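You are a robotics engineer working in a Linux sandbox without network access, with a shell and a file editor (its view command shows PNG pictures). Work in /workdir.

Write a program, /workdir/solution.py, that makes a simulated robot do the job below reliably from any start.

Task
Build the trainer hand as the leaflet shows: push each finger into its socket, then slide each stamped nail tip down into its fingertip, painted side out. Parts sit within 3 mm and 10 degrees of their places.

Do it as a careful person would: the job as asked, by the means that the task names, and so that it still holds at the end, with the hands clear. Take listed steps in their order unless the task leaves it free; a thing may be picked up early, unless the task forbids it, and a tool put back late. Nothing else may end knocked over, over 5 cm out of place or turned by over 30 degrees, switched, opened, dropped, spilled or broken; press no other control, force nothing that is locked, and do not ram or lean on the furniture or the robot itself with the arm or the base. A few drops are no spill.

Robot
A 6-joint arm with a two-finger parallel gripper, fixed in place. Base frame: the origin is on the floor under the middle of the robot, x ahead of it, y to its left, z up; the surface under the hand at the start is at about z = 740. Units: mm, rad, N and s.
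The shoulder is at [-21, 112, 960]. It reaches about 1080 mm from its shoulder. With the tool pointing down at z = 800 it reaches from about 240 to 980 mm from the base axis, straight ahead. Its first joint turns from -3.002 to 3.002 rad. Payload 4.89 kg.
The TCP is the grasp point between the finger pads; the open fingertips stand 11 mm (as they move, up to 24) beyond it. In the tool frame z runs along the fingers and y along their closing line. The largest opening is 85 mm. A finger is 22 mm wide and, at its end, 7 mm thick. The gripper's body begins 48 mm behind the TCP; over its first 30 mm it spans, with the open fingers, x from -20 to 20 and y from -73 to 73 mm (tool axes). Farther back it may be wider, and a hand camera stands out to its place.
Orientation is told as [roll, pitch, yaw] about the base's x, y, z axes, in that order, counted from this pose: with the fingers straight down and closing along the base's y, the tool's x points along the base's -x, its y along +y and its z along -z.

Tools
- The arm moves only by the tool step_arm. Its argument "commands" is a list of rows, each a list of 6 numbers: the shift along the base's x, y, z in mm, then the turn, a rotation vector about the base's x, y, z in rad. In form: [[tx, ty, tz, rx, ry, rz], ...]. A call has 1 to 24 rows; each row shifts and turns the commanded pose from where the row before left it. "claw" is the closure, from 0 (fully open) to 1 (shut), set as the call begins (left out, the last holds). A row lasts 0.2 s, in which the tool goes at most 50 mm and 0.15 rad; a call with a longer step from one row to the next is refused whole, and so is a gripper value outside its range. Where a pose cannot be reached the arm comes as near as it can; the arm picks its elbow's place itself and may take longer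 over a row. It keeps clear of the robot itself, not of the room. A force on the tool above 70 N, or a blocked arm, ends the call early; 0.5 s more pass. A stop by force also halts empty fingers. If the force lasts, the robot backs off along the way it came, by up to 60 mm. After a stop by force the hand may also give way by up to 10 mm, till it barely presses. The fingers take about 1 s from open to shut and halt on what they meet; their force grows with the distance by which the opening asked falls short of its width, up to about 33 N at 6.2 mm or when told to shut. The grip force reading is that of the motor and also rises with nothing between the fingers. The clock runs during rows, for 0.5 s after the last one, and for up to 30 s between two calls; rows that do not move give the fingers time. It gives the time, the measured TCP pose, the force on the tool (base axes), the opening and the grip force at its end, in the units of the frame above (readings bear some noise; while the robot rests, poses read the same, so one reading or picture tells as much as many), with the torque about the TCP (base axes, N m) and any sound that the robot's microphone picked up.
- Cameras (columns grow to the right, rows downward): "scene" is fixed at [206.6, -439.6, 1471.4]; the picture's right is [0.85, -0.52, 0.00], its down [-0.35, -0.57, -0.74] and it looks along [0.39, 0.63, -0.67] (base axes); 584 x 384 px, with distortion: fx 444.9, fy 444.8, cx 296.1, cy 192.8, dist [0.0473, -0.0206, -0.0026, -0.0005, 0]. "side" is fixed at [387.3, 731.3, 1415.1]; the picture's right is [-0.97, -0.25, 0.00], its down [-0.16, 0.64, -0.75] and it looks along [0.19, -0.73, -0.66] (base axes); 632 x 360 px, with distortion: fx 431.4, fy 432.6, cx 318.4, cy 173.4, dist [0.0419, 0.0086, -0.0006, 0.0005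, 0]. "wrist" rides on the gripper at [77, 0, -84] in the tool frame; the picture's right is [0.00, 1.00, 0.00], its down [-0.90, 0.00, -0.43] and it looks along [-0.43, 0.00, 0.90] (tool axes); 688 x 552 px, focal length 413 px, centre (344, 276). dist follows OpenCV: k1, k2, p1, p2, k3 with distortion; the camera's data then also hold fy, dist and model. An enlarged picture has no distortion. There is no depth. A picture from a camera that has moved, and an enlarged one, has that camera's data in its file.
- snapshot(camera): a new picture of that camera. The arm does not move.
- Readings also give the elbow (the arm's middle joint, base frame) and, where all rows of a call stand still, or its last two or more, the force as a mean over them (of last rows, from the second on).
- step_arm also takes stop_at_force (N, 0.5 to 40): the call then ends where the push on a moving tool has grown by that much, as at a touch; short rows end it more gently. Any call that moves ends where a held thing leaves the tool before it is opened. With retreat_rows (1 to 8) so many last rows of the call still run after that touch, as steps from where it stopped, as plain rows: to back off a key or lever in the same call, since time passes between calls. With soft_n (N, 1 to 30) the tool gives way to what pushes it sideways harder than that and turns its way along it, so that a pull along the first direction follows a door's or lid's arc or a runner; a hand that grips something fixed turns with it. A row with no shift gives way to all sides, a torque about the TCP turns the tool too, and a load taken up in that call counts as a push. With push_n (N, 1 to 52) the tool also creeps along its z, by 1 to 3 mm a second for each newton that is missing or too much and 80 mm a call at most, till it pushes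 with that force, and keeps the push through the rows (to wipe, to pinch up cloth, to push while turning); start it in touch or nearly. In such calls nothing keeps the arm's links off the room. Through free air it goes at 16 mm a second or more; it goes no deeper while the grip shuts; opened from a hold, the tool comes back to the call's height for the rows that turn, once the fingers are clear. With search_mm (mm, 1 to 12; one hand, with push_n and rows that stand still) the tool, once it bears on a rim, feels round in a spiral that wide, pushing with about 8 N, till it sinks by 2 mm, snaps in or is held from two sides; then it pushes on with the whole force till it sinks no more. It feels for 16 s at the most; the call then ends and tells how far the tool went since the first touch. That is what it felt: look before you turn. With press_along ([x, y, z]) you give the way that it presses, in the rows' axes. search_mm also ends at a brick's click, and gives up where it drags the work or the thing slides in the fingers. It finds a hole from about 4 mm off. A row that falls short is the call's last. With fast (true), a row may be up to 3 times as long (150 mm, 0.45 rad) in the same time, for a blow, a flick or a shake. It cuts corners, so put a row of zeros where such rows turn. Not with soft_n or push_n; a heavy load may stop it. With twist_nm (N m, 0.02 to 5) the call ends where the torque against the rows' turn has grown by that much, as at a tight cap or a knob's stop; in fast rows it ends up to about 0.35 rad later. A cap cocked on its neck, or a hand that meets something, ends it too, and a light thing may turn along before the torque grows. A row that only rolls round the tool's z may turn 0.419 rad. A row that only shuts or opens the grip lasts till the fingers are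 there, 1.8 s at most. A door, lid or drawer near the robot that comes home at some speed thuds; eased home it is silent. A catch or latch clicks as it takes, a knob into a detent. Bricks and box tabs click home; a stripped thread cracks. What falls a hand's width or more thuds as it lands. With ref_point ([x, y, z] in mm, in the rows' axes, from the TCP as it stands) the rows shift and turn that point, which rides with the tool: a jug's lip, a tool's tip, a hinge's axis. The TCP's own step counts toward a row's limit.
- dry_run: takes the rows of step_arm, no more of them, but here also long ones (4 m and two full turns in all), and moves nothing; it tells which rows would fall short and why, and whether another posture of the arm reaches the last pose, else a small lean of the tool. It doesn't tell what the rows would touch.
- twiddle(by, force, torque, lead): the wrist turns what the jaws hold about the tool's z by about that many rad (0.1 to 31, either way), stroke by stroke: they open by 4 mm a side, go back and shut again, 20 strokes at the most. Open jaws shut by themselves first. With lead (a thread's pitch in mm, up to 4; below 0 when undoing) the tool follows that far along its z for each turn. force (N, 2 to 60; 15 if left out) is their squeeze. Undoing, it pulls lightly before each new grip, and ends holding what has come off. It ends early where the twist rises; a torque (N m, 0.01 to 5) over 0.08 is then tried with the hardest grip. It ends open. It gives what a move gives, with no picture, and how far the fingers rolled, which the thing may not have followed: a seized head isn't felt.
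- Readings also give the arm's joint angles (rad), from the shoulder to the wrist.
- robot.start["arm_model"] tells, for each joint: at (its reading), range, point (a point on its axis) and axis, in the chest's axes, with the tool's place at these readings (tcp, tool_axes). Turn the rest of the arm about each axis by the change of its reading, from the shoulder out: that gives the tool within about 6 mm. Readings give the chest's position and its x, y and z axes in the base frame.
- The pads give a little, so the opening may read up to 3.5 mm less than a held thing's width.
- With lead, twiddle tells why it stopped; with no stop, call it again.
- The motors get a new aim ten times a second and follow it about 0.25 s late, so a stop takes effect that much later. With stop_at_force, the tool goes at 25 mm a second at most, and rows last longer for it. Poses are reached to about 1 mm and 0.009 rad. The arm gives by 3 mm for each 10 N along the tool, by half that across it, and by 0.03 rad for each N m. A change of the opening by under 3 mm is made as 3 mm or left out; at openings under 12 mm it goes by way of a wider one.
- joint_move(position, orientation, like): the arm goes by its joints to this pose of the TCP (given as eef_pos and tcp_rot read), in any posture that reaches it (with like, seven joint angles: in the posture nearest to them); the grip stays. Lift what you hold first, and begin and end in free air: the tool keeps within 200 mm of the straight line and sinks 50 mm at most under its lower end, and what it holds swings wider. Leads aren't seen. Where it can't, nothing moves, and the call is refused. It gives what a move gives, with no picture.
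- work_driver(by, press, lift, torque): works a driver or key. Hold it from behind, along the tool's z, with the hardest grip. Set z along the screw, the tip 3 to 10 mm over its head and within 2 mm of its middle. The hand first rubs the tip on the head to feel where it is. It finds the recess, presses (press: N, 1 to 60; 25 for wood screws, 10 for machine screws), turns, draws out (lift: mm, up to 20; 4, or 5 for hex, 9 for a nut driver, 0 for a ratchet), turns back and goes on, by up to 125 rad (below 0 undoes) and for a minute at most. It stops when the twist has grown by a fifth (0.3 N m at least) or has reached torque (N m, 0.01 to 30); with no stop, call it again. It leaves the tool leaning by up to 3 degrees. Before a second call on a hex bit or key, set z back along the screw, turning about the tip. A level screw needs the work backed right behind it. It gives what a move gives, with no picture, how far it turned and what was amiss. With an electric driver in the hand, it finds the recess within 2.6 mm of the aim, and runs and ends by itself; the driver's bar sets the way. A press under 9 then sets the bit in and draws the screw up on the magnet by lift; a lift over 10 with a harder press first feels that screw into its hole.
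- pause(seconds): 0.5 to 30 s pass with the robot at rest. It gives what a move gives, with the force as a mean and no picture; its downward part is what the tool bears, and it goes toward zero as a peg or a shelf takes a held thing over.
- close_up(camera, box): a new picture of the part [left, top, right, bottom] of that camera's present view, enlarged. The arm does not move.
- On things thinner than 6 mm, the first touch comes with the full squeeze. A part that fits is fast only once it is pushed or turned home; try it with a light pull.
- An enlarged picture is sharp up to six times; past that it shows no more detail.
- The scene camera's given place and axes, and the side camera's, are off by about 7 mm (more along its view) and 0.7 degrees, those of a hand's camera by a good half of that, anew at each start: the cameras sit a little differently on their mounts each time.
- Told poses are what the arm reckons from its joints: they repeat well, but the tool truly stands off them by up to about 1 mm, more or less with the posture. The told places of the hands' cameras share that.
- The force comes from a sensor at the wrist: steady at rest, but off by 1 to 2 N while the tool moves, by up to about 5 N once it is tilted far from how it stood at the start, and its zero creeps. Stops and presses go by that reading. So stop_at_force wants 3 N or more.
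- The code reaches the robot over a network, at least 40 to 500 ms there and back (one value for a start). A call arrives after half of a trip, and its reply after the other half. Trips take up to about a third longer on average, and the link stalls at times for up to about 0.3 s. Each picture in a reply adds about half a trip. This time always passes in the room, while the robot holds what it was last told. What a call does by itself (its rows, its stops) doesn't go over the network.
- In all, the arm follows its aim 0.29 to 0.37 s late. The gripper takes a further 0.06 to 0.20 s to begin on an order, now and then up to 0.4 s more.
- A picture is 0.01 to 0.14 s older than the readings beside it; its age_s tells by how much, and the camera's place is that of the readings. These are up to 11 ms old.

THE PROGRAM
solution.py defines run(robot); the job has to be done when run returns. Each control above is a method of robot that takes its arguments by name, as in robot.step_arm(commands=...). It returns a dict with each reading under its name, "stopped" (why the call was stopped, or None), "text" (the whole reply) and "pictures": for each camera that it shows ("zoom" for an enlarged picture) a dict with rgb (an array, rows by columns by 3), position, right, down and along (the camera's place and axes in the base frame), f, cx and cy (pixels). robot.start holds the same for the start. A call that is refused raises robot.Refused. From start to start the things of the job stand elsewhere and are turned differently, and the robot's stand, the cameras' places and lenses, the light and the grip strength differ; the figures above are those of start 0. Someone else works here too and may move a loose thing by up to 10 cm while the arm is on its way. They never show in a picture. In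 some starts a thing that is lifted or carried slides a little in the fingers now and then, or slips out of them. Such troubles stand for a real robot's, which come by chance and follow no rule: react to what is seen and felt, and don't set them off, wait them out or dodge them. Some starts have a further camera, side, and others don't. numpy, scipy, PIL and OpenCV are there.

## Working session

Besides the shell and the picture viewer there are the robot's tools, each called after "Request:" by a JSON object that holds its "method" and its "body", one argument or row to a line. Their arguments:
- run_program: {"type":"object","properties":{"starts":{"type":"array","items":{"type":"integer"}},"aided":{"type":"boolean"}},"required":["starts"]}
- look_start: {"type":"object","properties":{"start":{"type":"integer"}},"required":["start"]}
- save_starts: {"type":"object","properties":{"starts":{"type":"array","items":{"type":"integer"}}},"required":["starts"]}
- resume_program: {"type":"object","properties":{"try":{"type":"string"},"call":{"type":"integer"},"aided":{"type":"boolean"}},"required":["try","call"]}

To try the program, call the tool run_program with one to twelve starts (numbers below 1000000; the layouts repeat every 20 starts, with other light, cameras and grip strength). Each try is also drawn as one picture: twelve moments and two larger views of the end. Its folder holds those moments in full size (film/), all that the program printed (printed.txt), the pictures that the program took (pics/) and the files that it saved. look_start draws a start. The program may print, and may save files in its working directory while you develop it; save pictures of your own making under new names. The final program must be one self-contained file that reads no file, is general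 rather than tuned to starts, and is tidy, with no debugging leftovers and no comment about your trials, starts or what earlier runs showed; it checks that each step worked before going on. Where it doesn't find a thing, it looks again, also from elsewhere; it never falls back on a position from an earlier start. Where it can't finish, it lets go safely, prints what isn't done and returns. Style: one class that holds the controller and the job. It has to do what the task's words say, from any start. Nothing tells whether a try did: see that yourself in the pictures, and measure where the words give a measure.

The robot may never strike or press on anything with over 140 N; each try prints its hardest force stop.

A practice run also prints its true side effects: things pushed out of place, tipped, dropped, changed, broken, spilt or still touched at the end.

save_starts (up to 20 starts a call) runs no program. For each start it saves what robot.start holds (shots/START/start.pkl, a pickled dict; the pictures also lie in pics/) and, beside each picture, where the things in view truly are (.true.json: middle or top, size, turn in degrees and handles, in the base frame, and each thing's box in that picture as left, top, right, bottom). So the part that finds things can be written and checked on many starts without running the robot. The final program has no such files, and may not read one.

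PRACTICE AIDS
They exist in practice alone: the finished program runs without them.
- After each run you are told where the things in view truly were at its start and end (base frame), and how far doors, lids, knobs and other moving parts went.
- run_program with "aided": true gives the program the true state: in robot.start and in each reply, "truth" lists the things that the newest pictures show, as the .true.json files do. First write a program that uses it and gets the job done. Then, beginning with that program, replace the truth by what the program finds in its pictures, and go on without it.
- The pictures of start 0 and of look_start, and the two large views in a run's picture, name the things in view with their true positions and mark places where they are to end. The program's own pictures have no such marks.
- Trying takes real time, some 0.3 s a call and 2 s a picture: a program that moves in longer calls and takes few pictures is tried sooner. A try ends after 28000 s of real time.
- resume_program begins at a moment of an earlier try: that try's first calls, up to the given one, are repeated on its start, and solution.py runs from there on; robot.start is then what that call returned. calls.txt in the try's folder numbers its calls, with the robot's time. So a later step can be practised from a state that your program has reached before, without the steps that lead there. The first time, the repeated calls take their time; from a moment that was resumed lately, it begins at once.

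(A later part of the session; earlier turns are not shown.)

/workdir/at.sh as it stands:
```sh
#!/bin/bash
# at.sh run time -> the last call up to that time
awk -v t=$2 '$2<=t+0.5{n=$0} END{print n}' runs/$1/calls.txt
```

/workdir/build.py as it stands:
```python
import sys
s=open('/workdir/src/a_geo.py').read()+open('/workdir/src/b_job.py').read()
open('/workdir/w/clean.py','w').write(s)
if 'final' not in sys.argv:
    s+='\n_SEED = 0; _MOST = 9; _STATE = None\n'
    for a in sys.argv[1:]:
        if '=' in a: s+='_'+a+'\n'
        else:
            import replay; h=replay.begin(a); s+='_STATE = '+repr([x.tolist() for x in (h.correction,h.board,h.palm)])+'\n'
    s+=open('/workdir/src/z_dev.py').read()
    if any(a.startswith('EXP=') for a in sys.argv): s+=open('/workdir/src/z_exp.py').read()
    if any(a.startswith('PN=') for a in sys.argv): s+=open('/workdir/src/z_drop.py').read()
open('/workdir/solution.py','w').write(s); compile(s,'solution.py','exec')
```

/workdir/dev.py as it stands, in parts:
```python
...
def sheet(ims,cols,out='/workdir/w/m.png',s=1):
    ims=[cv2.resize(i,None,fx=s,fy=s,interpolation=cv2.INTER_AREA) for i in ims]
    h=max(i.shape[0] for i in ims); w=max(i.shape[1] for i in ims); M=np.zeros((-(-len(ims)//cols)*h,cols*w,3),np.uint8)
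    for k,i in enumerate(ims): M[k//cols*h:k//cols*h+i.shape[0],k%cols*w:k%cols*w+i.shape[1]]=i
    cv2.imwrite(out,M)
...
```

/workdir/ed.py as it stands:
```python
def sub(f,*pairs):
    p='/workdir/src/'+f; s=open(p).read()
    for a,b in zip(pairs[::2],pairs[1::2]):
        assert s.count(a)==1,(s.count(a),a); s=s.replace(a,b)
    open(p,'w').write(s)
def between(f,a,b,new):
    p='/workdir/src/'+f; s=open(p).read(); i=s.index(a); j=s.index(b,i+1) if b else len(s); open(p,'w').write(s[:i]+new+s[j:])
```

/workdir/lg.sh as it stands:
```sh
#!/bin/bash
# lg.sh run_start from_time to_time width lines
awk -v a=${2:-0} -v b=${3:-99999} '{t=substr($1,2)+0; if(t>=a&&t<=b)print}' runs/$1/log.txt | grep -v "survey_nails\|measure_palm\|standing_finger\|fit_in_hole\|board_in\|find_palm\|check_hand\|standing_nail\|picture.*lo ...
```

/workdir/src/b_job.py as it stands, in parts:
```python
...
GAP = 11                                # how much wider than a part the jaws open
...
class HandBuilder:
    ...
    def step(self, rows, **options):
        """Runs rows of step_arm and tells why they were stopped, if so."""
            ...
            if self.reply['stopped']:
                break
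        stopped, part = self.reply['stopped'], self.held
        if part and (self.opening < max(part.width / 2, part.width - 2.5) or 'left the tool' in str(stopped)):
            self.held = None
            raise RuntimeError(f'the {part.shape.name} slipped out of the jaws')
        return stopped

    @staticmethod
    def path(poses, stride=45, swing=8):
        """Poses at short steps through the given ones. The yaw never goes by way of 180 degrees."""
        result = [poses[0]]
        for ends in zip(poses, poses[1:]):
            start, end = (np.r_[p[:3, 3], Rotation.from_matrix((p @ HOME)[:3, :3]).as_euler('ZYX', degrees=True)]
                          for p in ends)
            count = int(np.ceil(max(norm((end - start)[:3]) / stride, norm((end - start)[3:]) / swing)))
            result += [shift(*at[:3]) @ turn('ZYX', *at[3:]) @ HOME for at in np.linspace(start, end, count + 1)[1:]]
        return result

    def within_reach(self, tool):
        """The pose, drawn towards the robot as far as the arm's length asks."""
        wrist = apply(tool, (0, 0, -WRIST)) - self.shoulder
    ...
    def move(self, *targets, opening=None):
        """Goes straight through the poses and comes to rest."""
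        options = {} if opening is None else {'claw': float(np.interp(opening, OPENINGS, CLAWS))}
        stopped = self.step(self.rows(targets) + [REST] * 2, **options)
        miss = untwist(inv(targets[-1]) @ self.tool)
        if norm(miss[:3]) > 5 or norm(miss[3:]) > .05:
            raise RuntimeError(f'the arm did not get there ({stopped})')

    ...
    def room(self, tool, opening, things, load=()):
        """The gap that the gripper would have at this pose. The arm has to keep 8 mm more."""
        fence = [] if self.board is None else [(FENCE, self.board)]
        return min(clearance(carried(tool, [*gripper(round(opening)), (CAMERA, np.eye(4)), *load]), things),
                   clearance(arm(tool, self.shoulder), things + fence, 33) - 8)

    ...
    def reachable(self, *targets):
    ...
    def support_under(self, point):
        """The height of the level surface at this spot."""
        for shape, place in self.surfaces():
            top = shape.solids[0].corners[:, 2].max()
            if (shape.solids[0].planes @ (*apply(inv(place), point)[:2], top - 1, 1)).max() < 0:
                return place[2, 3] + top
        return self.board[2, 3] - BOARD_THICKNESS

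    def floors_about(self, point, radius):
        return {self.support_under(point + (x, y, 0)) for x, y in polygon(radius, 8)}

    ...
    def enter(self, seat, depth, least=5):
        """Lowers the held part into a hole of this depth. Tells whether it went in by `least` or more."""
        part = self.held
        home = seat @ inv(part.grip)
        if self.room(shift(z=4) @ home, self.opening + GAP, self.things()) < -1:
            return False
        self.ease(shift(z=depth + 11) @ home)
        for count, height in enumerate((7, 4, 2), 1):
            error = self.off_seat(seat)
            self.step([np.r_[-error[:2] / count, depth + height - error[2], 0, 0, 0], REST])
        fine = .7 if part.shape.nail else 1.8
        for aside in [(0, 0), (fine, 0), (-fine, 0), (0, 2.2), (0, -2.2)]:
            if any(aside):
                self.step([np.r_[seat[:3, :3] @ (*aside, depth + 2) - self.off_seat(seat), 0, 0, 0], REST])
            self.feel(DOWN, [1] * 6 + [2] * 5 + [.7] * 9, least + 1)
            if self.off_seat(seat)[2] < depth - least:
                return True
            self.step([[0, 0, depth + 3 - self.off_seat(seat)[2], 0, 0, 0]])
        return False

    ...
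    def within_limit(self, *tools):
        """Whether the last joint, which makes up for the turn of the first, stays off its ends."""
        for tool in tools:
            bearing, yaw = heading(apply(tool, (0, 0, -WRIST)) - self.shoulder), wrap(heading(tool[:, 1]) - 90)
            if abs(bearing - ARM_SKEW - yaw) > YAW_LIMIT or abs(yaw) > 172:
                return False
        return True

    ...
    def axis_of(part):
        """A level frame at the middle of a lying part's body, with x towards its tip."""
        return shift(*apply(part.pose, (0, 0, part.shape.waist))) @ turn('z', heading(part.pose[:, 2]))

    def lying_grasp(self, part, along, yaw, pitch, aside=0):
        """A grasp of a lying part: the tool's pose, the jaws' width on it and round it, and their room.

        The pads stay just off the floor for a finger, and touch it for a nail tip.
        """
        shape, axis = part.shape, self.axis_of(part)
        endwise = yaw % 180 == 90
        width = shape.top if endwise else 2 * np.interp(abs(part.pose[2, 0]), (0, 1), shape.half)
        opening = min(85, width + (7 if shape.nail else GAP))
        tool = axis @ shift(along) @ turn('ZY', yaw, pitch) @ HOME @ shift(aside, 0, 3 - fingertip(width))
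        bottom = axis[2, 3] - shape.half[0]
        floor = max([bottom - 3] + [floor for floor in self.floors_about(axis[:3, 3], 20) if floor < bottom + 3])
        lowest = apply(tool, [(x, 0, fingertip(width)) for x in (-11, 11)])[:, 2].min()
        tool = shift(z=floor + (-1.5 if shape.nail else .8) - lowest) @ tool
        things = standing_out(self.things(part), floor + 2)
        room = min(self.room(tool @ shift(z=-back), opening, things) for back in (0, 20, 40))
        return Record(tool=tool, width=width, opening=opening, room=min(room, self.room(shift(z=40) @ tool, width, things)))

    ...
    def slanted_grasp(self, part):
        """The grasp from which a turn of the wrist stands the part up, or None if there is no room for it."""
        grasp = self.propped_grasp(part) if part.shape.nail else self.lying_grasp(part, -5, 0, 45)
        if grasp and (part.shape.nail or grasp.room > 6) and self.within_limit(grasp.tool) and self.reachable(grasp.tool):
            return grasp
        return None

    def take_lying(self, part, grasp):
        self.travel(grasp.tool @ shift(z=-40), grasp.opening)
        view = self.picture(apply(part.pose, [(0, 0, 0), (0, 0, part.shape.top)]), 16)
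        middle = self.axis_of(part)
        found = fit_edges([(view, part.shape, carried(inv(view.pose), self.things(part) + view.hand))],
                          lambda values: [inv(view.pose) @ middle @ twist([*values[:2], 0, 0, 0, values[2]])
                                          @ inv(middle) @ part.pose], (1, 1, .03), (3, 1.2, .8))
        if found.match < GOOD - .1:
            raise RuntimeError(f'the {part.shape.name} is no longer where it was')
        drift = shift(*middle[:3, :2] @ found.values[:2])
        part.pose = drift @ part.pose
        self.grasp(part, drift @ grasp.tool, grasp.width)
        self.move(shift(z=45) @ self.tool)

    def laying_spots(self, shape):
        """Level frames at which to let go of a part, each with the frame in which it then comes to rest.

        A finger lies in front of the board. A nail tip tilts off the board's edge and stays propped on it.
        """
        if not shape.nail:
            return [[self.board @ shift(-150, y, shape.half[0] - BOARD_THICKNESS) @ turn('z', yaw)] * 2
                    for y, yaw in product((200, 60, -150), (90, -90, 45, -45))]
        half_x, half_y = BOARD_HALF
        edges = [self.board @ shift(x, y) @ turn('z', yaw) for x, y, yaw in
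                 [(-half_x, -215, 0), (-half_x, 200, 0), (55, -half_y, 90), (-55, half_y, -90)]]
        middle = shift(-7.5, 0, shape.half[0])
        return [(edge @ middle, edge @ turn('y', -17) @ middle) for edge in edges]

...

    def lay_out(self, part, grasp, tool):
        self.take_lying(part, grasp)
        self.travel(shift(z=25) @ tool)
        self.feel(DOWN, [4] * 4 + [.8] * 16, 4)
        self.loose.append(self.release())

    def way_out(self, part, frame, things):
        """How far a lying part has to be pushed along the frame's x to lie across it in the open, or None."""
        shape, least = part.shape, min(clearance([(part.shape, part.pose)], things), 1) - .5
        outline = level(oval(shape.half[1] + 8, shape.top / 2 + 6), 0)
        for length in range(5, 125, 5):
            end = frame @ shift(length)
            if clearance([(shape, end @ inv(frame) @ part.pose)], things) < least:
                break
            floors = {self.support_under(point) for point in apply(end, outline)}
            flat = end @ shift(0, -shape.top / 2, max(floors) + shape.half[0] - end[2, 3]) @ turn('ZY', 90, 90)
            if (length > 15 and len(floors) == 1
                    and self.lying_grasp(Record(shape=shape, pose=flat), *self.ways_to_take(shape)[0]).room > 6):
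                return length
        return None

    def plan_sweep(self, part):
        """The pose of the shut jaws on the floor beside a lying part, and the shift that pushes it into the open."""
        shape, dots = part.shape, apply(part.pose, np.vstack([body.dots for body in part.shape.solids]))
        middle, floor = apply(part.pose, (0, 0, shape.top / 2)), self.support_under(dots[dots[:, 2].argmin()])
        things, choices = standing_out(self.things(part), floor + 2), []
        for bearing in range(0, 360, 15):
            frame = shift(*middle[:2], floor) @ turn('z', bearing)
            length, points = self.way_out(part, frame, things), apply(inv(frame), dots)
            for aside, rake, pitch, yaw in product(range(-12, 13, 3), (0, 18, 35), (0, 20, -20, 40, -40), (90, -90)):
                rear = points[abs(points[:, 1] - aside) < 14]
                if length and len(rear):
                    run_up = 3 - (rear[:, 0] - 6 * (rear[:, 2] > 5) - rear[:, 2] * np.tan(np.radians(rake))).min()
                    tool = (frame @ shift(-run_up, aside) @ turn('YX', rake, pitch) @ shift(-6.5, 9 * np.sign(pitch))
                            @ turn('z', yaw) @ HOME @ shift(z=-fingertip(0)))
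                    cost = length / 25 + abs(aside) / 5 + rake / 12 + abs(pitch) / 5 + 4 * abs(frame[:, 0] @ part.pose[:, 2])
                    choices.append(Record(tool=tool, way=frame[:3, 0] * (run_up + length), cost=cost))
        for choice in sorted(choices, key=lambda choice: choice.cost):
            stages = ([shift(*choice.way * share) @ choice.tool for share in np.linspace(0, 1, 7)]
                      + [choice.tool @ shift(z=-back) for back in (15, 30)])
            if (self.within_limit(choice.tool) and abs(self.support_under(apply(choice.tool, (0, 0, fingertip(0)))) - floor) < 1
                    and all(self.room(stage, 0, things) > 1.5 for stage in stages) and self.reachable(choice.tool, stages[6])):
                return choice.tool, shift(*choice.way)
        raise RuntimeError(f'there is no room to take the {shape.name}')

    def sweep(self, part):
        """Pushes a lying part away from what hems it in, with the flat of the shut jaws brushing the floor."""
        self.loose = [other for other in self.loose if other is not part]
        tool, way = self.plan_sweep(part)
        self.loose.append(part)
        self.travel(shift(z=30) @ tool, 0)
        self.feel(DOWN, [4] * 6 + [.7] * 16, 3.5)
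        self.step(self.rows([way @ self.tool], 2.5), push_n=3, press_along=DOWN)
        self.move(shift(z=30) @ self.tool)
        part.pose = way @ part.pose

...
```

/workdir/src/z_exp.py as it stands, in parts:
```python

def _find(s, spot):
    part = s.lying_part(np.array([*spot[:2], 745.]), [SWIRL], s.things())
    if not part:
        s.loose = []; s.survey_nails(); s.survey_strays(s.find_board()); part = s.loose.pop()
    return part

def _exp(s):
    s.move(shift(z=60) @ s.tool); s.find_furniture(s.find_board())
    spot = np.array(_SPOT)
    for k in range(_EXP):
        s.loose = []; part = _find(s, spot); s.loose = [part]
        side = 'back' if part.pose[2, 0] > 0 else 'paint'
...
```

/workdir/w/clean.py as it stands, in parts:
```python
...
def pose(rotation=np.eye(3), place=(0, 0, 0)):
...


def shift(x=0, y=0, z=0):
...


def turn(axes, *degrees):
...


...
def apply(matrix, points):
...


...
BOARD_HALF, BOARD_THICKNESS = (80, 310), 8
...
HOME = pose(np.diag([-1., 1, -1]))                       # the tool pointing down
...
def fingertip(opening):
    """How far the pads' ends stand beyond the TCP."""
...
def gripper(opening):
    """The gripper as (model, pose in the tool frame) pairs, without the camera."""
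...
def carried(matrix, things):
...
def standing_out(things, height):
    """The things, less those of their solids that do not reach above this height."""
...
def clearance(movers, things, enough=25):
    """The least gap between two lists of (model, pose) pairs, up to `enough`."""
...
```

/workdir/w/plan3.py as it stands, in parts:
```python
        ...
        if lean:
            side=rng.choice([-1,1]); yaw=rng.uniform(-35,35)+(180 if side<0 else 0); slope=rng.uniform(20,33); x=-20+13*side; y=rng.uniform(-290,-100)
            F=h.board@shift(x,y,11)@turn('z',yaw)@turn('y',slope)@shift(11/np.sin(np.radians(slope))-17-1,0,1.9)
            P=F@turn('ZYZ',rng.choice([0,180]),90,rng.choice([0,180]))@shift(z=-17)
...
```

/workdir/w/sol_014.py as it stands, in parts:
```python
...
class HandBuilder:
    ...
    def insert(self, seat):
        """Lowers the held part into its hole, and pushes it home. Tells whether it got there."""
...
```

```bash
cd /workdir && cat > w/e3.py <<'E'
import sys; sys.path.insert(0,'/workdir')
from ed import *
f='b_job.py'
sub(f,'''    def lying_grasp(self, part, along, yaw, pitch, aside=0):''','''    @staticmethod
    def leans(part):
        """Whether the part is a nail tip with one end up on something."""
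        return part.shape.nail and abs(part.pose[2, 2]) > .15

    def lying_grasp(self, part, along, yaw, pitch, aside=0):''',
'''        width = shape.top if endwise else 2 * np.interp(abs(part.pose[2, 0]), (0, 1), shape.half)
''','''        width = shape.top if endwise else 2 * np.interp(abs(part.pose[2, 0]) / norm(part.pose[2, :2]), (0, 1), shape.half)
''','''        bottom = axis[2, 3] - shape.half[0]
''','''        bottom = axis[2, 3] - shape.half[0] - self.leans(part) * shape.waist * abs(part.pose[2, 2])
''')
between(f,'    def laying_spots(self, shape):','    def lay_out(self, part, grasp, tool):','''    def laying_spots(self, part):
        """Level frames at which to let go of a part, each with the frame in which it then comes to rest.

        A finger, or a nail tip that leans, is laid flat in front of the board. A flat nail tip is let go
        over the board's edge, tilts off it and stays propped on it.
        """
        shape = part.shape
        if not shape.nail or self.leans(part):
            return [[self.board @ shift(-150, y, shape.half[0] - BOARD_THICKNESS) @ turn('z', yaw)] * 2
                    for y, yaw in product((-150, 60, 200) if shape.nail else (200, 60, -150), (90, -90, 45, -45))]
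        half_x, half_y = BOARD_HALF
        edges = [self.board @ shift(x, y) @ turn('z', yaw) for x, y, yaw in
                 [(-half_x, -215, 0), (-half_x, 200, 0), (55, -half_y, 90), (-55, half_y, -90)]]
        middle = shift(-7.5, 0, shape.half[0])
        return [(edge @ middle, edge @ turn('y', -17) @ middle) for edge in edges]

    def ways_to_take(self, part):
        """Arguments for lying_grasp: across the part's sides, or over its ends if it is short enough.

        The sides of a nail tip are thin, and give a hold only where they are off the floor.
        """
        shape = part.shape
        if self.leans(part):
            return list(product(-np.sign(part.pose[2, 2]) * np.arange(0, 17, 2), (0, 180), [0], [0]))
        if shape.nail:
            return list(product([0], (90, -90), [0], (0, 4, -4, 7, -7)))
        reach, pitches = shape.top - shape.waist - 10, (0, 20, -20, 40, -40)
        across = product((0, reach, -reach), (0, 180), pitches, [0])
        endwise = product([shape.top / 2 - shape.waist], (90, -90), pitches, (0, 5, -5))
        return [*across, *(endwise if shape.top + GAP < 85 else [])]

    def plan_lay_out(self, part):
        """A grasp of a lying part and the tool's pose for laying it down where a better grasp has room, or None."""
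        shape, axis, things = part.shape, self.axis_of(part), self.things(part)
        grasps = [(self.lying_grasp(part, *way), (abs(way[0]) + abs(way[2]) + abs(way[3])) / 15)
                  for way in self.ways_to_take(part)]
        grasps.sort(key=lambda pair: pair[1] - min(pair[0].room, 3 if shape.nail else 6))
        for (grasp, _), (spot, rest) in product(grasps, self.laying_spots(part)):
            laid, tool = Record(shape=shape, pose=rest @ inv(axis) @ part.pose), spot @ inv(axis) @ grasp.tool
            if (grasp.room > 1.5 and self.within_limit(grasp.tool, tool)
                    and self.room(tool, grasp.opening, standing_out(things, spot[2, 3])) > 10
                    and self.reachable(grasp.tool, tool) and (self.leans(part) or self.slanted_grasp(laid))):
                return grasp, tool
        return None

''')
between(f,'    def way_out(self, part, frame, things):','    def plan_sweep(self, part):','''    def way_out(self, part, frame, things):
        """How far a lying part has to be pushed along the frame's x to lie across it in the open, or None."""
        shape, least = part.shape, min(clearance([(part.shape, part.pose)], things), 1) - .5
        for length in range(5, 150, 5):
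            end = frame @ shift(length)
            if clearance([(shape, end @ inv(frame) @ part.pose)], things) < least:
                break
            floors = self.floors_about(end[:3, 3], shape.half[1])
            flat = Record(shape=shape, pose=end @ shift(0, -shape.top / 2, max(floors) + shape.half[0] - end[2, 3])
                          @ turn('ZY', 90, 90))
            if length > 15 and len(floors) == 1 and self.lying_grasp(flat, *self.ways_to_take(flat)[0]).room > 5:
                return length
        return None

''')
E
python w/e3.py && python build.py final && cd w && sed -i 's/11\/np.sin(np.radians(slope))-17-1,0,1.9/11\/np.sin(np.radians(slope))-17+2.5,0,1.9/; s/slope=rng.uniform(20,33)/slope=rng.uniform(21,35)/' plan3.py && (timeout 560 python plan3.py 1 70 > p1.txt 2>&1 & timeout 560 python plan3.py 2 70 > p2.txt 2>&1; wait); cat p1.txt p2.txt | grep -v " lay \| direct " | head -70; cat p1.txt p2.txt | grep -c " lay \| direct "; grep -c "lean.* lay " p1.txt p2.txt
```

```text
3 5 blue s lean [ -39. -149.    9.] 145 -30 NONE 8.3
7 0 medium flat [-7. 47. 21.] 40 0 NONE 17.4
3 6 teal p flat [27. 40. 14.] 129 0 sweep [26.5 99. ] tool z [-0.1 -0.6 -0.8] 46.8
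18 6 teal p flat [  20. -149.    2.] -5 0 sweep [19.8 34.3] tool z [ 0.  0. -1.] 2.8
6 2 long f flat [ 4. 45. 21.] -42 0 NONE 28.5
7 8 white  flat [26. 52. 14.] 141 0 sweep [23.4 87.4] tool z [-0.4 -0.2 -0.9] 46.2
2 8 white  flat [-32. -31.  14.] -27 0 sweep [-46.  -79.6] tool z [ 0.3  0.5 -0.8] 17.1
18 6 teal p flat [ 36. -14.  14.] -41 0 sweep [  0.  132.2] tool z [ 0.  0. -1.] 28.8
14 6 teal p lean [ -38. -136.    9.] 33 32 NONE 13.3
13 9 blue s flat [  20. -106.    2.] 161 0 sweep [ 17.2 -64.3] tool z [-0.1  0.6 -0.8] 11.5
9 5 blue s flat [ -55. -113.    2.] 32 0 sweep [-67.4 116.8] tool z [ 0.  0. -1.] 4.7
11 7 blue s flat [-17.  58.  14.] -85 0 sweep [75.6 75.6] tool z [ 0.5 -0.5 -0.8] 73.4
14 5 blue s flat [  2. -53.  14.] -103 0 sweep [ 77.2 -20.7] tool z [ 0.2  0.6 -0.8] 43.8
13 0 medium flat [-28.  38.  21.] -118 0 NONE 22.5
11 6 teal p flat [16. 38. 14.] 179 0 NONE 176.6
15 5 blue s flat [ -62. -222.    2.] -157 0 sweep [-19.5 -33.8] tool z [ 0.  0. -1.] 2.6
12 9 blue s flat [-54.  96.   2.] -20 0 sweep [ -72.6 -125.7] tool z [ 0.  0. -1.] 8.7
3 4 little flat [-30.  29.  20.] 65 0 NONE 50.7
19 7 blue s flat [39. 42. 14.] 126 0 NONE 74.3
7 7 blue s flat [  7. -44.  14.] 175 0 sweep [85.3  0. ] tool z [ 0.   0.6 -0.8] 71.8
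18 6 teal p flat [ 33. -50.  14.] -112 0 sweep [ 50.5 -13.5] tool z [-0.4  0.5 -0.8] 40.7
8 8 white  flat [-31.  30.  14.] 134 0 sweep [-93.2 -93.2] tool z [ 0.4  0.4 -0.8] 6.6
6 6 teal p flat [ 25. -31.  14.] 58 0 sweep [-57.6 -99.7] tool z [-0.6  0.3 -0.8] 22.2
18 8 white  flat [ -44. -208.    2.] -106 0 sweep [  -0.  -140.5] tool z [ 0.  0. -1.] 1.8
13 6 teal p flat [ -55. -193.    2.] 127 0 sweep [-21.4 -21.4] tool z [ 0.  0. -1.] 1.7
6 8 white  flat [-41.  20.  14.] 28 0 sweep [-83.5  83.5] tool z [ 0.4 -0.4 -0.8] 7.4
11 5 blue s flat [63. 66.  2.] -83 0 sweep [10.5 39.2] tool z [-0.1 -0.3 -1. ] 6.4
0 8 white  flat [67. -6.  2.] -27 0 sweep [ -0.  -97.6] tool z [-0.3  0.  -0.9] 7.9
17 7 blue s flat [-39. -17.  14.] -76 0 sweep [-77.9 -20.9] tool z [ 0.6  0.1 -0.8] 6.1
4 9 blue s flat [-3. 57. 14.] 153 0 sweep [44.9 77.7] tool z [ 0.6 -0.3 -0.8] 16.2
19 9 blue s flat [42. 93.  2.] -34 0 sweep [27.6 27.6] tool z [-0.4 -0.4 -0.8] 6.8
100
p1.txt:6
p2.txt:8
```

```bash
cd /workdir && cat > w/e4.py <<'E'
import sys; sys.path.insert(0,'/workdir')
from ed import *
f='b_job.py'
between(f,'    def way_out(self, part, frame, things):','    def sweep(self, part):','''    def way_out(self, part, frame, things):
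        """How far to push a lying part along the frame's x, and whether it then lies in the open."""
        shape, least = part.shape, min(clearance([(part.shape, part.pose)], things), 1) - .5
        for length in range(5, 150, 5):
            end = frame @ shift(length)
            if clearance([(shape, end @ inv(frame) @ part.pose)], things) < least:
                break
            floors = self.floors_about(end[:3, 3], shape.half[1])
            rise = max(floors) + shape.half[0] - end[2, 3]
            across = Record(shape=shape, pose=end @ shift(0, -shape.top / 2, rise) @ turn('ZY', 90, 90))
            if length > 15 and len(floors) == 1 and self.lying_grasp(across, *self.ways_to_take(across)[0]).room > 5:
                return length, True
        return min(length - 5, 25), False

    def plan_sweep(self, part):
        """The pose of the shut jaws on the floor beside a lying part, and their shift.

        The best push is short, square to the part's middle, and ends in the open.
        """
        shape, dots = part.shape, apply(part.pose, np.vstack([body.dots for body in part.shape.solids]))
        middle, floor = apply(part.pose, (0, 0, shape.top / 2)), self.support_under(dots[dots[:, 2].argmin()])
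        things, choices = standing_out(self.things(part), floor + 2), []
        for bearing in range(0, 360, 15):
            frame = shift(*middle[:2], floor) @ turn('z', bearing)
            (length, frees), points = self.way_out(part, frame, things), apply(inv(frame), dots)
            for aside, rake, pitch in product(range(-21, 22, 3), (0, 18, 35), (0, 20, -20, 40, -40)):
                x, _, z = points[abs(points[:, 1] - aside) < 14].T
                if length < 15 or abs(points[:, 1] - aside).min() > 7:
                    continue
                run_up = 3 - (x - 6 * (z > 5) - z * np.tan(np.radians(rake))).min()
                tool = (frame @ shift(-run_up, aside) @ turn('YX', rake, pitch) @ shift(-6.5, 9 * np.sign(pitch))
                        @ turn('z', 90) @ HOME @ shift(z=-fingertip(0)))
                cost = (length / 25 + 8 * (not frees) + (aside / 8) ** 2 + rake / 12 + abs(pitch) / 5
                        + 4 * abs(frame[:, 0] @ part.pose[:, 2]))
                choices.append((cost, tool, frame[:3, 0] * (run_up + length)))
        for _, tool, way in sorted(choices, key=lambda choice: choice[0]):
            if (abs(self.support_under(apply(tool, (0, 0, fingertip(0)))) - floor) < 1
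                    and clearance(carried(tool, gripper(0)), things, 2) > 1.5):
                for start in sorted([tool, tool @ turn('z', 180)], key=lambda start: -start[1, 1]):
                    stages = [shift(z=30) @ start] + [shift(*way * share) @ start for share in np.linspace(0, 1, 7)]
                    if (self.within_limit(start) and all(self.room(stage, 0, things) > 1.5 for stage in stages)
                            and self.reachable(start, stages[-1])):
                        return start, shift(*way)
        raise RuntimeError(f'there is no room to take the {shape.name}')

''')
sub(f,"np.arange(0, 17, 2)","np.arange(0, 19, 2)")
E
python w/e4.py && python build.py final && cd w && (timeout 400 python plan3.py 1 70 > p1.txt 2>&1 & timeout 400 python plan3.py 3 70 > p2.txt 2>&1; wait); cat p1.txt p2.txt | grep -v " lay \| direct " | head -70; cat p1.txt p2.txt | grep -c " lay \| direct "; grep -c "lean.* lay " p1.txt p2.txt; cd ..; python build.py 025_start49 SEED=9
```

```text
7 0 medium flat [-7. 47. 21.] 40 0 sweep [18.5 69.2] tool z [ 0.6 -0.2 -0.8] 18.1
3 6 teal p flat [27. 40. 14.] 129 0 sweep [42.3 73.3] tool z [-0.3 -0.5 -0.8] 31.2
18 6 teal p flat [  20. -149.    2.] -5 0 sweep [19.8 34.3] tool z [ 0.  0. -1.] 3.4
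6 2 long f flat [ 4. 45. 21.] -42 0 sweep [-44.3  76.7] tool z [-0.4 -0.5 -0.7] 33.0
7 8 white  flat [26. 52. 14.] 141 0 sweep [23.4 87.4] tool z [-0.4 -0.2 -0.9] 39.8
2 8 white  flat [-32. -31.  14.] -27 0 sweep [-46.  -79.6] tool z [ 0.3  0.5 -0.8] 17.7
18 6 teal p flat [ 36. -14.  14.] -41 0 sweep [ 25.  -93.4] tool z [-0.1  0.6 -0.8] 18.2
13 9 blue s flat [  20. -106.    2.] 161 0 sweep [ 22.  -38.1] tool z [-0.3  0.5 -0.8] 2.8
9 5 blue s flat [ -55. -113.    2.] 32 0 sweep [-67.4 116.8] tool z [ 0.  0. -1.] 2.3
11 7 blue s flat [-17.  58.  14.] -85 0 sweep [75.6 75.6] tool z [ 0.5 -0.5 -0.8] 11.4
14 5 blue s flat [  2. -53.  14.] -103 0 sweep [-86.2   0. ] tool z [ 0.   0.6 -0.8] 7.2
13 0 medium flat [-28.  38.  21.] -118 0 sweep [ 11. -41.] tool z [ 0.3  0.1 -0.9] 5.9
4 8 white  flat [-29.  56.  14.] 99 0 sweep [97.7 56.4] tool z [ 0.3 -0.6 -0.8] 28.8
12 0 medium flat [28. 18. 21.] 117 0 sweep [  0.  169.4] tool z [ 0.  0. -1.] 6.8
7 3 medium flat [ 25. 226.   9.] 87 0 sweep [-18.9 -70.4] tool z [ 0.  0. -1.] 4.1
15 5 blue s flat [-35.  28.  14.] 132 0 sweep [-88.9 -88.9] tool z [ 0.4  0.4 -0.8] 17.3
17 5 blue s flat [  15. -286.    2.] -43 0 sweep [28.1 28.1] tool z [ 0.  0. -1.] 1.7
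4 0 medium flat [ 21. 140.   9.] 88 0 sweep [ 19.5 -72.7] tool z [-0.1  0.3 -1. ] 5.3
5 0 medium flat [22. 36. 21.] -60 0 sweep [  0.  170.5] tool z [ 0.  0. -1.] 9.7
19 6 teal p flat [ -55. -158.    2.] 6 0 sweep [-19.6  73. ] tool z [ 0.  0. -1.] 2.9
1 5 blue s flat [ 13. 109.   2.] 102 0 sweep [36.6 36.6] tool z [-0.1 -0.6 -0.8] 14.0
8 5 blue s flat [-28. -57.  14.] -79 0 sweep [-58.2   0. ] tool z [ 0.6 -0.  -0.8] 21.0
118
p1.txt:8
p2.txt:8
```

Request:
{"method": "resume_program", "body": {
  "try": "025_start49",
  "call": 323
}}

```text
start 49: the program ran to its end; ended at 750 s after 95 calls; force stops 0; side effects: none; picture: runs/029_start49/film.png
truly, at the start (base frame, mm): trainer long finger middle [625.0, 264.0, 798.0], turned -76.0 degrees; trainer thumb middle [580.0, 194.0, 758.0], turned 171.0 degrees; trainer medium finger middle [625.0, 180.0, 791.0], turned -112.0 degrees; trainer little finger middle [625.0, 138.0, 784.0], turned -82.0 degrees; trainer medium finger middle [625.0, 96.0, 791.0], turned -65.0 degrees; blue swirl nail tip middle [623.0, -131.0, 765.0], turned -90.0 degrees; white snowflake nail tip middle [623.0, -173.0, 765.0], turned -90.0 degrees; blue swirl nail tip middle [623.0, -215.0, 765.0], turned -90.0 degrees; teal penguin nail tip middle [623.0, -257.0, 765.0], turned -90.0 degrees; blue swirl nail tip middle [623.0, -299.0, 765.0], turned -90.0 degrees; trainer palm middle [645.0, -19.0, 798.0], turned -90.0 degrees; blue parts board middle [645.0, -20.0, 752.0], turned -90.0 degrees
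truly, at the end (base frame, mm): trainer long finger middle [645.0, -12.0, 882.0], turned -90.0 degrees; trainer thumb middle [646.0, 44.0, 829.0], turned -90.0 degrees; trainer medium finger middle [646.0, -38.0, 875.0], turned -90.0 degrees; trainer little finger middle [645.0, -64.0, 868.0], turned -90.0 degrees; trainer medium finger middle [646.0, 14.0, 875.0], turned -90.0 degrees; blue swirl nail tip middle [640.0, 14.0, 920.0], turned -90.0 degrees; white snowflake nail tip middle [640.0, -38.0, 920.0], turned -90.0 degrees; blue swirl nail tip middle [640.0, -12.0, 934.0], turned -90.0 degrees; teal penguin nail tip middle [640.0, 44.0, 862.0], turned -91.0 degrees; blue swirl nail tip middle [640.0, -64.0, 906.0], turned -90.0 degrees; trainer palm middle [645.0, -19.0, 798.0], turned -90.0 degrees; blue parts board middle [645.0, -20.0, 752.0], turned -90.0 degrees
clock 750.4 real 221 cpu 10 pictures 18
```

```bash
cd /workdir && ./lg.sh 029_start49 590 760 170 50 | grep -v picture; python build.py 025_start42 SEED=6
```

```text
[610]    best lying_part blue swirl nail tip [ 630.48 -295.72  767.46] 0.64
[610]    fit lying_part blue swirl nail tip [3, 4] [-0.05 -0.01 -0.05  0.03  0.13] 0.64 27
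[610] survey [645.48 -18.57 748.44] 0.1 [645.37 -23.51 748.57] -0.2 [('blue s', [-2.0, -270.0, 11.0], 29, -29, -0.9)] missing []
[616]    fit take_lying blue swirl nail tip [5] [-0.28  0.2   0.22] 0.68 15
[622]    feel 3.5 stopped in row 20: F [ 659.09 -280.88  772.32] [0.1, 0.2, 1.2] 20.4 foot 
[624] grasped blue swirl nail tip 11.6 13.0 [ 0.45 -0.73 -2.28]
[632]    feel 4 stopped in row 6: F [ 496.19 -151.38  764.62] [0.2, 0.2, 1.3] 11.6 foot [ 496.3  -183.85  759.57]
[642]    best lying_part blue swirl nail tip [ 494.38 -188.56  741.54] 0.86
[642]    fit lying_part blue swirl nail tip [6, 7] [ 0.01 -0.   -0.    0.01 -0.02] 0.86 72
[648]    fit take_lying blue swirl nail tip [8] [-0.11 -0.27 -0.28] 0.9 38
[654]    feel 3.5 stopped in row 21: F [ 496.16 -171.89  762.72] [0.3, 0.2, 1.4] 41.2 foot 
[657] grasped blue swirl nail tip 33.5 34 [-0.35 -0.02 -2.11]
[667]    feel 4 stopped in row 17: F [ 558.96 -234.19  771.52] [0.1, 0.4, 1.2] 33.5 foot [ 541.92 -233.91  749.66]
[676]    best lying_part blue swirl nail tip [ 542.24 -233.83  741.21] 0.85
[676]    fit lying_part blue swirl nail tip [9, 10] [-0.02 -0.    0.    0.01 -0.19] 0.85 72
[684]    fit take_lying blue swirl nail tip [11] [ 0.08 -0.    0.  ] 0.89 35
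[690]    feel 3.5 stopped in row 20: F [ 569.64 -233.48  769.52] [1.5, -2.1, 4.8] 20.4 foot 
[692] grasped blue swirl nail tip 12.7 13.0 [-0.09  0.32 -2.26]
[697]    grip  [-0.02  0.01  0.3   0.01 -0.05 -0.12]
[697]    fit rack  [12] [-0.15 -0.11  0.01] 0.68 131
[706]    feel 4 stopped in row 12: F [ 606.64 -129.89  783.74] [-1.2, 1.0, 1.7] 12.7 foot [ 624.22 -129.93  748.12]
[706] insert True [ 623.72 -129.72  748.45] [ 0.5  -0.21 -0.33]
[719]    fit take_upright blue swirl nail tip [14] [-0.63 -0.45 -0.06 -0.28  0.67] 0.68 7
[722]    feel 5 None [ 623.54 -130.18  790.6 ] [0.3, 0.8, 0.7] 14.4 foot 
[724] grasped blue swirl nail tip 3.2 3.1 [ 0.13 -0.42  0.04]
[730]    grip  [-0.33 -0.05 -0.08  0.03 -0.31 -0.02]
[730]    fit sight_seat little finger [15] [ 0.3  -0.84 -0.05  0.01] 0.54 8
[739]    feel 6 stopped in row 17: F [640.46 -63.48 931.71] [0.0, 0.5, 1.8] 3.2 foot [640.53 -62.97 889.57]
[739] insert True [640.55 -62.68 889.52] [-0.02 -0.29  0.05]
[741]    feel 8 stopped in row 8: F [640.56 -63.48 931.71] [-0.2, 0.7, 2.0] 3.2 foot [640.63 -62.97 889.57]
[741] pushed [ 0.08 -0.29  0.05]
[744]    fit fit_part blue swirl nail tip [16] [-0.57 -0.04 -0.75 -0.89 -0.86] 0.76 7
[744] == DONE little blue swirl nail tip
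```

Request:
{"method": "resume_program", "body": {
  "try": "025_start42",
  "call": 270
}}

```text
start 42: the program ran to its end; ended at 1148 s after 282 calls; force stops 3, the hardest at 70 N; side effects: none; picture: runs/030_start42/film.png
truly, at the start (base frame, mm): trainer long finger middle [575.0, 414.0, 798.0], turned -76.0 degrees; trainer thumb middle [519.0, 344.0, 758.0], turned -134.0 degrees; trainer medium finger middle [575.0, 330.0, 791.0], turned -112.0 degrees; trainer little finger middle [575.0, 288.0, 784.0], turned -82.0 degrees; trainer medium finger middle [575.0, 246.0, 791.0], turned -65.0 degrees; blue swirl nail tip middle [573.0, 19.0, 765.0], turned -90.0 degrees; white snowflake nail tip middle [573.0, -23.0, 765.0], turned -90.0 degrees; blue swirl nail tip middle [573.0, -65.0, 765.0], turned -90.0 degrees; teal penguin nail tip middle [573.0, -107.0, 765.0], turned -90.0 degrees; blue swirl nail tip middle [573.0, -149.0, 765.0], turned -90.0 degrees; trainer palm middle [595.0, 131.0, 798.0], turned -90.0 degrees; blue parts board middle [595.0, 130.0, 752.0], turned -90.0 degrees
truly, at the end (base frame, mm): trainer long finger middle [596.0, 138.0, 882.0], turned -90.0 degrees; trainer thumb middle [596.0, 194.0, 829.0], turned -90.0 degrees; trainer medium finger middle [595.0, 112.0, 875.0], turned -89.0 degrees; trainer little finger middle [595.0, 87.0, 868.0], turned -90.0 degrees; trainer medium finger middle [596.0, 163.0, 875.0], turned -90.0 degrees; blue swirl nail tip middle [590.0, 163.0, 920.0], turned -89.0 degrees; white snowflake nail tip middle [589.0, 112.0, 920.0], turned -91.0 degrees; blue swirl nail tip middle [590.0, 138.0, 934.0], turned -90.0 degrees; teal penguin nail tip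 middle [590.0, 194.0, 862.0], turned -89.0 degrees; blue swirl nail tip middle [590.0, 87.0, 906.0], turned -89.0 degrees; trainer palm middle [595.0, 131.0, 798.0], turned -90.0 degrees; blue parts board middle [595.0, 130.0, 752.0], turned -90.0 degrees; trainer hand leaflet middle [863.0, 81.0, 873.0], turned -102.0 degrees
Setback: the teal penguin nail tip does not go into the rack
Setback: the teal penguin nail tip slipped out of the jaws
Setback: the arm did not get there (stopped in row 1: the force on the tool passed its limit at 70 N (the readings are from after the stop); the commanded pose is now the measured one)
Setback: the teal penguin nail tip slipped out of the jaws
clock 1147.8 real 946 cpu 33 pictures 54
```

```bash
cd /workdir && ./lg.sh 030_start42 590 1000 190 110 | grep -v "picture\|best lying"
```

```text
[599]    fit lying_part teal penguin nail tip [3, 4] [ 0.07  0.01  0.02 -0.04  0.11] 0.7 49
[599] survey [593.84 127.98 747.71] 0.1 [594.33 123.61 747.59] 0.1 [('teal p', [10.0, -219.0, 1.0], 26, 0, 1.0)] missing []
[599] sweep [601.52 -73.85 770.85] [ 0.  0. -1.] [-0.5   0.87  0.  ] [ 32.53 -56.34   0.  ]
[612]    feel 3.5 stopped in row 17: F [602.33 -73.83 771.8 ] [0.4, -0.2, 0.6] 0.0 foot 
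[618]    text [ 630.53 -123.53  771.6 ] [-2.0, 3.3, 3.8] clock: 617.7 eef_pos: [630.9, -122.5, 771.5] tcp_rot: [0.002, 0.0, 0.527] wrist_force: [-2.0, 3.3, 3.8] ft_torque: [0.01, 0.02, -0.01
[619]    text [ 634.73 -130.43  771.6 ] [-0.2, 0.1, 0.3] clock: 619.2 eef_pos: [635.1, -129.4, 771.5] tcp_rot: [0.0, 0.0, 0.527] wrist_force: [-0.2, 0.1, 0.3] ft_torque: [-0.04, -0.01, 0.01]
[626]    fit lying_part teal penguin nail tip [5, 6] [ 0.02 -0.   -0.06 -0.03  0.13] 0.7 49
[636]    fit take_lying teal penguin nail tip [7] [ 0.31 -0.05 -0.72] 0.63 15
[643]    feel 3.5 stopped in row 21: F [ 636.35 -144.98  770.16] [0.5, -0.2, 0.9] 41.0 foot 
[646] grasped teal penguin nail tip 33.8 34 [ 0.49 -0.55 -2.57]
[657]    feel 4 stopped in row 13: F [507.45 -87.48 770.96] [-0.1, 0.1, 0.3] 33.4 foot [490.6  -87.06 749.71]
[668]    fit lying_part teal penguin nail tip [8, 9] [ 0.04  0.   -0.04  0.02 -0.3 ] 0.77 57
[676]    fit take_lying teal penguin nail tip [10] [-0.3   0.53 -0.21] 0.75 23
[683]    feel 3.5 None [515.18 -87.01 768.59] [-3.2, 0.1, 0.5] 20.9 foot 
[685] grasped teal penguin nail tip 13.3 13.0 [ 0.18 -0.16 -0.07]
[690]    grip SLID [-1.83  0.03  1.85 -0.01  0.35 -0.14]
[690]    fit rack  [11] [0.46 0.91 0.12] 0.6 82
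[699]    feel 4 stopped in row 7: F [554.01  17.71 791.59] [2.4, -0.6, 0.1] 13.3 foot [573.09  17.95 757.52]
[704]    feel 4 stopped in row 6: F [553.01  17.61 791.49] [1.7, -1.0, 0.2] 13.3 foot [572.12  17.85 757.44]
[708]    feel 4 stopped in row 6: F [553.91  17.81 791.59] [1.8, -0.7, 0.0] 13.3 foot [572.99  18.05 757.52]
[713]    feel 4 stopped in row 6: F [554.01  14.81 791.49] [2.0, -1.0, 0.1] 13.3 foot [573.09  15.05 757.42]
[717]    feel 4 stopped in row 7: F [554.11  20.01 791.59] [2.0, -0.9, -0.1] 13.3 foot [573.19  20.25 757.52]
[718] insert False [572.64  17.86 747.83] [-0.62  2.19 13.15]
[718] !! Setback: the teal penguin nail tip does not go into the rack
[726] STOP stopped in row 3: the held thing left the tool; the commanded pose is now the measured one [ 540.6   136.2  1081.28] 12.5 [0.2, -0.6, 0.2]
[726] !! Setback: the teal penguin nail tip slipped out of the jaws
[756]    fit lying_part teal penguin nail tip [19, 20] [-0.    0.   -0.    0.   -0.01] 0.7 46
[756] survey [593.94 127.88 747.71] 0.0 [594.14 123.51 747.46] 0.1 [('teal p', [-242.0, -202.0, -6.0], -9, -1, -1.0)] missing []
[766]    fit take_lying teal penguin nail tip [21] [0.33 0.24 0.08] 0.72 23
[773]    feel 3.5 stopped in row 20: F [352.5  -74.5  762.39] [0.0, -0.1, 0.4] 41.4 foot 
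[775] STOP stopped in row 1: the force on the tool passed its limit at 70 N (the readings are from af [352.5  -74.3  763.19] 33.4 [4.5, -1.9, 8.1]
[777] STOP stopped in row 1: the force on the tool passed its limit at 70 N (the readings are from af [352.2  -73.8  763.69] 33.4 [-0.4, 0.9, 0.6]
[777] grasped teal penguin nail tip 33.4 34 [-0.23  0.5  -3.1 ]
[778] STOP stopped in row 1: the force on the tool passed its limit at 70 N (the readings are from af [352.3  -73.8  764.69] 33.4 [0.5, -1.1, 1.1]
[778] !! Setback: the arm did not get there (stopped in row 1: the force on the tool passed its limit at 70 N (the readings are from after the stop); the commanded pose is now the measured o
[807]    feel 4 stopped in row 6: F [444.1  188.21 762.99] [0.5, 0.2, 1.7] 33.4 foot [443.82 205.21 741.07]
[833]    fit lying_part teal penguin nail tip [27, 28] [ 0.    0.   -0.    0.   -0.01] 0.77 56
[833] survey [593.82 128.03 747.71] 0.0 [594.47 123.46 747.42] 0.1 [('teal p', [-149.0, 60.0, -7.0], -90, -1, -1.0)] missing []
[841]    fit take_lying teal penguin nail tip [29] [-0.05  0.27  0.29] 0.74 25
[848]    feel 3.5 stopped in row 20: F [444.71 188.28 762.3 ] [-0.2, -0.4, 0.2] 40.7 foot 
[851] grasped teal penguin nail tip 33.4 34 [-0.37  0.16 -2.81]
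[852] STOP stopped in row 3: the held thing left the tool; the commanded pose is now the measured one [443.91 188.28 807.2 ] 28.1 [0.3, 0.1, 0.0]
[852] !! Setback: the teal penguin nail tip slipped out of the jaws
[874]    fit lying_part teal penguin nail tip [33, 34] [-0.01 -0.01 -0.03  0.01 -0.17] 0.74 52
[874] survey [594.18 128.04 747.71] 0.0 [594.19 123.28 747.37] 0.0 [('teal p', [-143.0, 35.0, -6.0], -95, 2, 1.0)] missing []
[882]    fit take_lying teal penguin nail tip [35] [-0.12 -0.24 -0.67] 0.62 14
[888]    feel 3.5 stopped in row 20: F [450.21 162.98 762.4 ] [0.1, -0.2, 1.3] 41.0 foot 
[891] grasped teal penguin nail tip 33.8 34 [ 0.32 -0.52 -2.51]
[902]    feel 4 stopped in row 15: F [507.21 -86.62 771.1 ] [0.2, 0.0, 1.1] 33.8 foot [490.29 -86.07 749.45]
[913]    fit lying_part teal penguin nail tip [36, 37] [ 0.06  0.01 -0.04  0.03 -0.41] 0.76 55
[922]    fit take_lying teal penguin nail tip [38] [-0.24  0.24 -0.24] 0.75 23
[929]    feel 3.5 None [516.32 -85.62 767.7 ] [-3.8, -0.4, 2.6] 21.3 foot 
[931] grasped teal penguin nail tip 12.9 13.0 [-0.82  0.25 -0.16]
[936]    grip  [-0.09 -0.05  0.1  -0.01 -0.05  0.3 ]
[936]    fit rack  [39] [0.16 0.84 0.04] 0.6 77
[946]    feel 4 stopped in row 7: F [557.42  17.68 791.  ] [3.5, -0.6, -0.6] 12.9 foot [572.85  17.5  756.87]
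[950]    feel 4 stopped in row 6: F [556.42  18.48 792.3 ] [3.0, -0.4, 0.2] 12.9 foot [571.85  18.34 758.17]
[955]    feel 4 stopped in row 9: F [557.82  17.88 788.4 ] [2.7, -0.2, 0.4] 12.9 foot [573.19  17.72 754.24]
[955] insert True [572.63  17.87 747.76] [ 0.55 -0.14  6.48]
[970]    fit take_upright teal penguin nail tip [41] [-0.35 -0.49  0.06 -3.7  -0.2 ] 0.5 1
[974]    feel 5 None [574.43  13.38 789.6 ] [0.2, 0.3, 0.4] 14.4 foot 
[977] grasped teal penguin nail tip 3.0 3.1 [0.13 0.69 0.38]
[991]    grip  [-0.24  0.02 -0.37  0.02 -0.72 -0.09]
[991]    fit sight_seat thumb [42] [0.34 0.13 0.01 0.62] 0.48 2
```

```bash
cd /workdir && awk '{print}' runs/030_start42/calls.txt | grep -n " 77[0-9]\.\| 76[5-9]\." | cut -c1-260 | head; grep -h "STOP.*70 N" runs/*/log.txt | cut -c1-200 | head; grep -c "STOP.*70 N" runs/*/log.txt | grep -v ":0"; python - <<'E'
from dev import *
sheet([cv2.imread(f'/workdir/runs/030_start42/o{k:03d}.jpg') for k in (10,11,21,38,39,29)],3,s=.75)
E
```

```text
366:366 765.8 s step_arm
367:367 766.2 s close_up
368:368 767.9 s step_arm
369:369 773.1 s step_arm
370:370 775.0 s step_arm
371:371 776.7 s step_arm
372:372 778.0 s step_arm
[980] STOP stopped in row 1: the force on the tool passed its limit at 70 N (the readings are from af [332.48  48.36 763.82] 33.6 [10.3, -1.0, 8.9]
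[982] STOP stopped in row 1: the force on the tool passed its limit at 70 N (the readings are from af [331.48  48.86 770.02] 33.6 [2.7, -2.0, 5.8]
[984] STOP stopped in row 1: the force on the tool passed its limit at 70 N (the readings are from af [330.58  49.36 762.92] 45.2 [-0.6, 0.4, -0.9]
[1271] STOP stopped in row 1: the force on the tool passed its limit at 70 N (the readings are from af [425.04 -18.1  763.75] 34.0 [-3.6, 1.1, -2.0]
[775] STOP stopped in row 1: the force on the tool passed its limit at 70 N (the readings are from af [352.5  -74.3  763.19] 33.4 [4.5, -1.9, 8.1]
[777] STOP stopped in row 1: the force on the tool passed its limit at 70 N (the readings are from af [352.2  -73.8  763.69] 33.4 [-0.4, 0.9, 0.6]
[778] STOP stopped in row 1: the force on the tool passed its limit at 70 N (the readings are from af [352.3  -73.8  764.69] 33.4 [0.5, -1.1, 1.1]
runs/021_start34/log.txt:3
runs/022_start34/log.txt:1
runs/030_start42/log.txt:3
```

View /workdir/w/m.png

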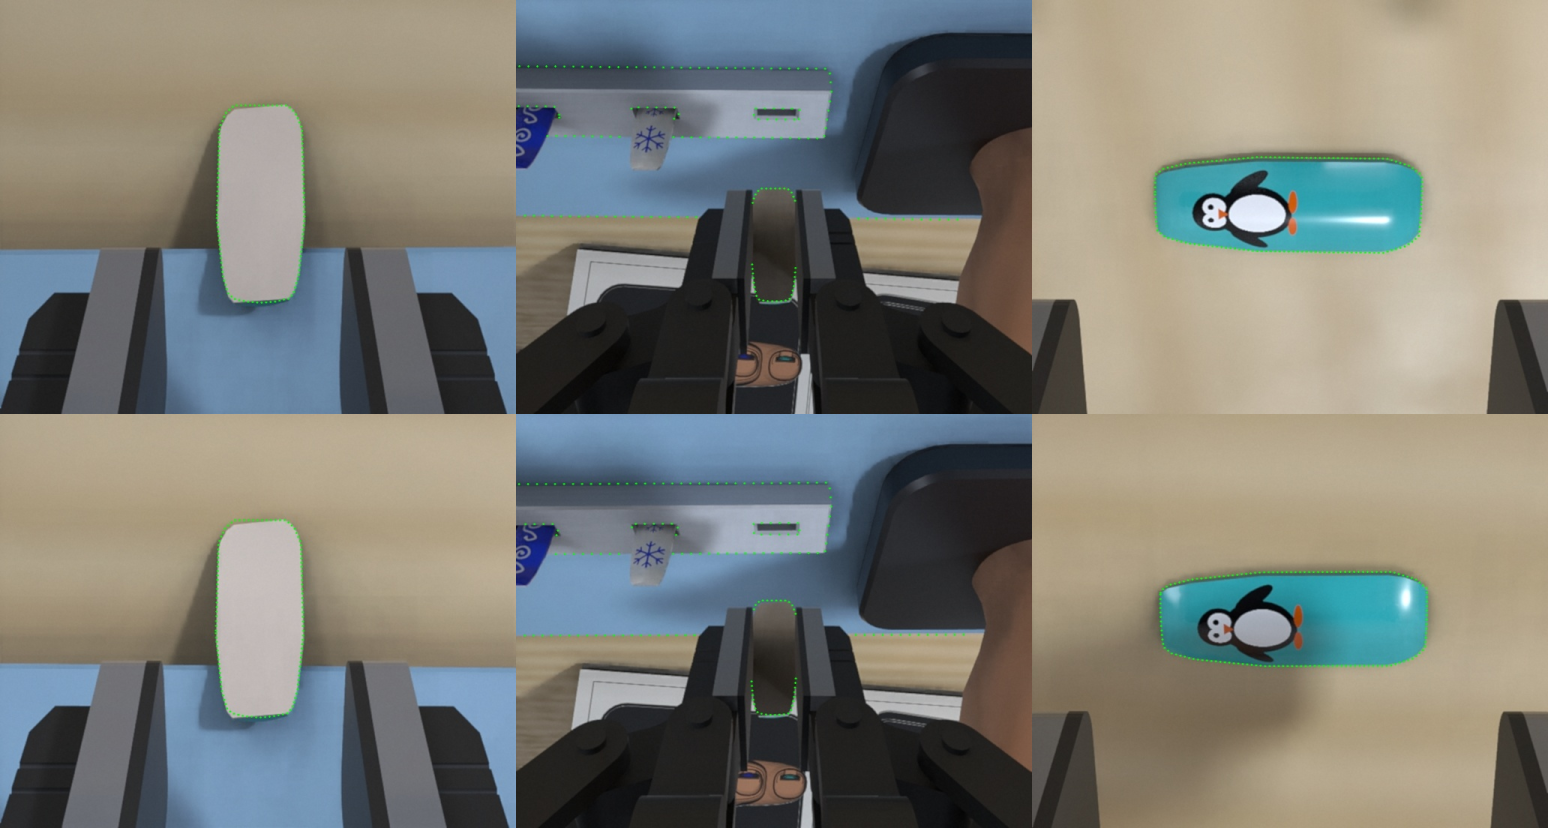

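```bash
cd /workdir && cat > w/e5.py <<'E'
import sys; sys.path.insert(0,'/workdir')
from ed import *
f='b_job.py'
sub(f,'''        fine = .7 if part.shape.nail else 1.8
        for aside in [(0, 0), (fine, 0), (-fine, 0), (0, 2.2), (0, -2.2)]:
''','''        misses = [1.8] if not part.shape.nail else [.7] if part.upright else [.8, 1.6, 2.4, 3.2]
        for aside in [(0, 0), *[(side * miss, 0) for miss in misses for side in (1, -1)], (0, 2.2), (0, -2.2)]:
''','''        self.grasp(part, drift @ grasp.tool, grasp.width)
        self.move(shift(z=45) @ self.tool)
''','''        self.grasp(part, drift @ grasp.tool, grasp.width)
        self.step([[0, 0, 3, 0, 0, 0]])
        self.move(shift(z=42) @ self.tool)
''')
E
python w/e5.py; grep -n "DROP\|survey \[" runs/025_start45/log.txt | head -4 | cut -c1-150; ./at.sh 025_start45 205; sed -n 96,104p runs/025_start45/calls.txt; python build.py 025_start45 SEED=1
```

```text
42:[44] survey [644.67  79.1  748.63] 0.1 [644.59  74.39 748.81] 0.1 [('thumb', [74.0, 232.0, 11.0], 47, 2, 1.0)] missing []
95:[210] !! DROP thumb [ -0.12  96.43 176.18]
129:[236] survey [644.15  79.18 748.63] 0.0 [644.44  74.33 748.72] -0.0 [('thumb', [41.0, 90.0, 11.0], 1, -4, -1.0)] missing []
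163:[266] survey [644.55  79.34 748.63] 0.0 [644.72  74.54 748.62] -0.0 [('thumb', [41.0, 90.0, 10.0], 1, -3, -1.0)] missing []
98 201.7 s step_arm
96 199.3 s step_arm
97 200.3 s step_arm
98 201.7 s step_arm
99 207.2 s step_arm
100 208.6 s step_arm
101 210.2 s step_arm
102 212.3 s step_arm
103 215.7 s step_arm
104 215.9 s snapshot
```

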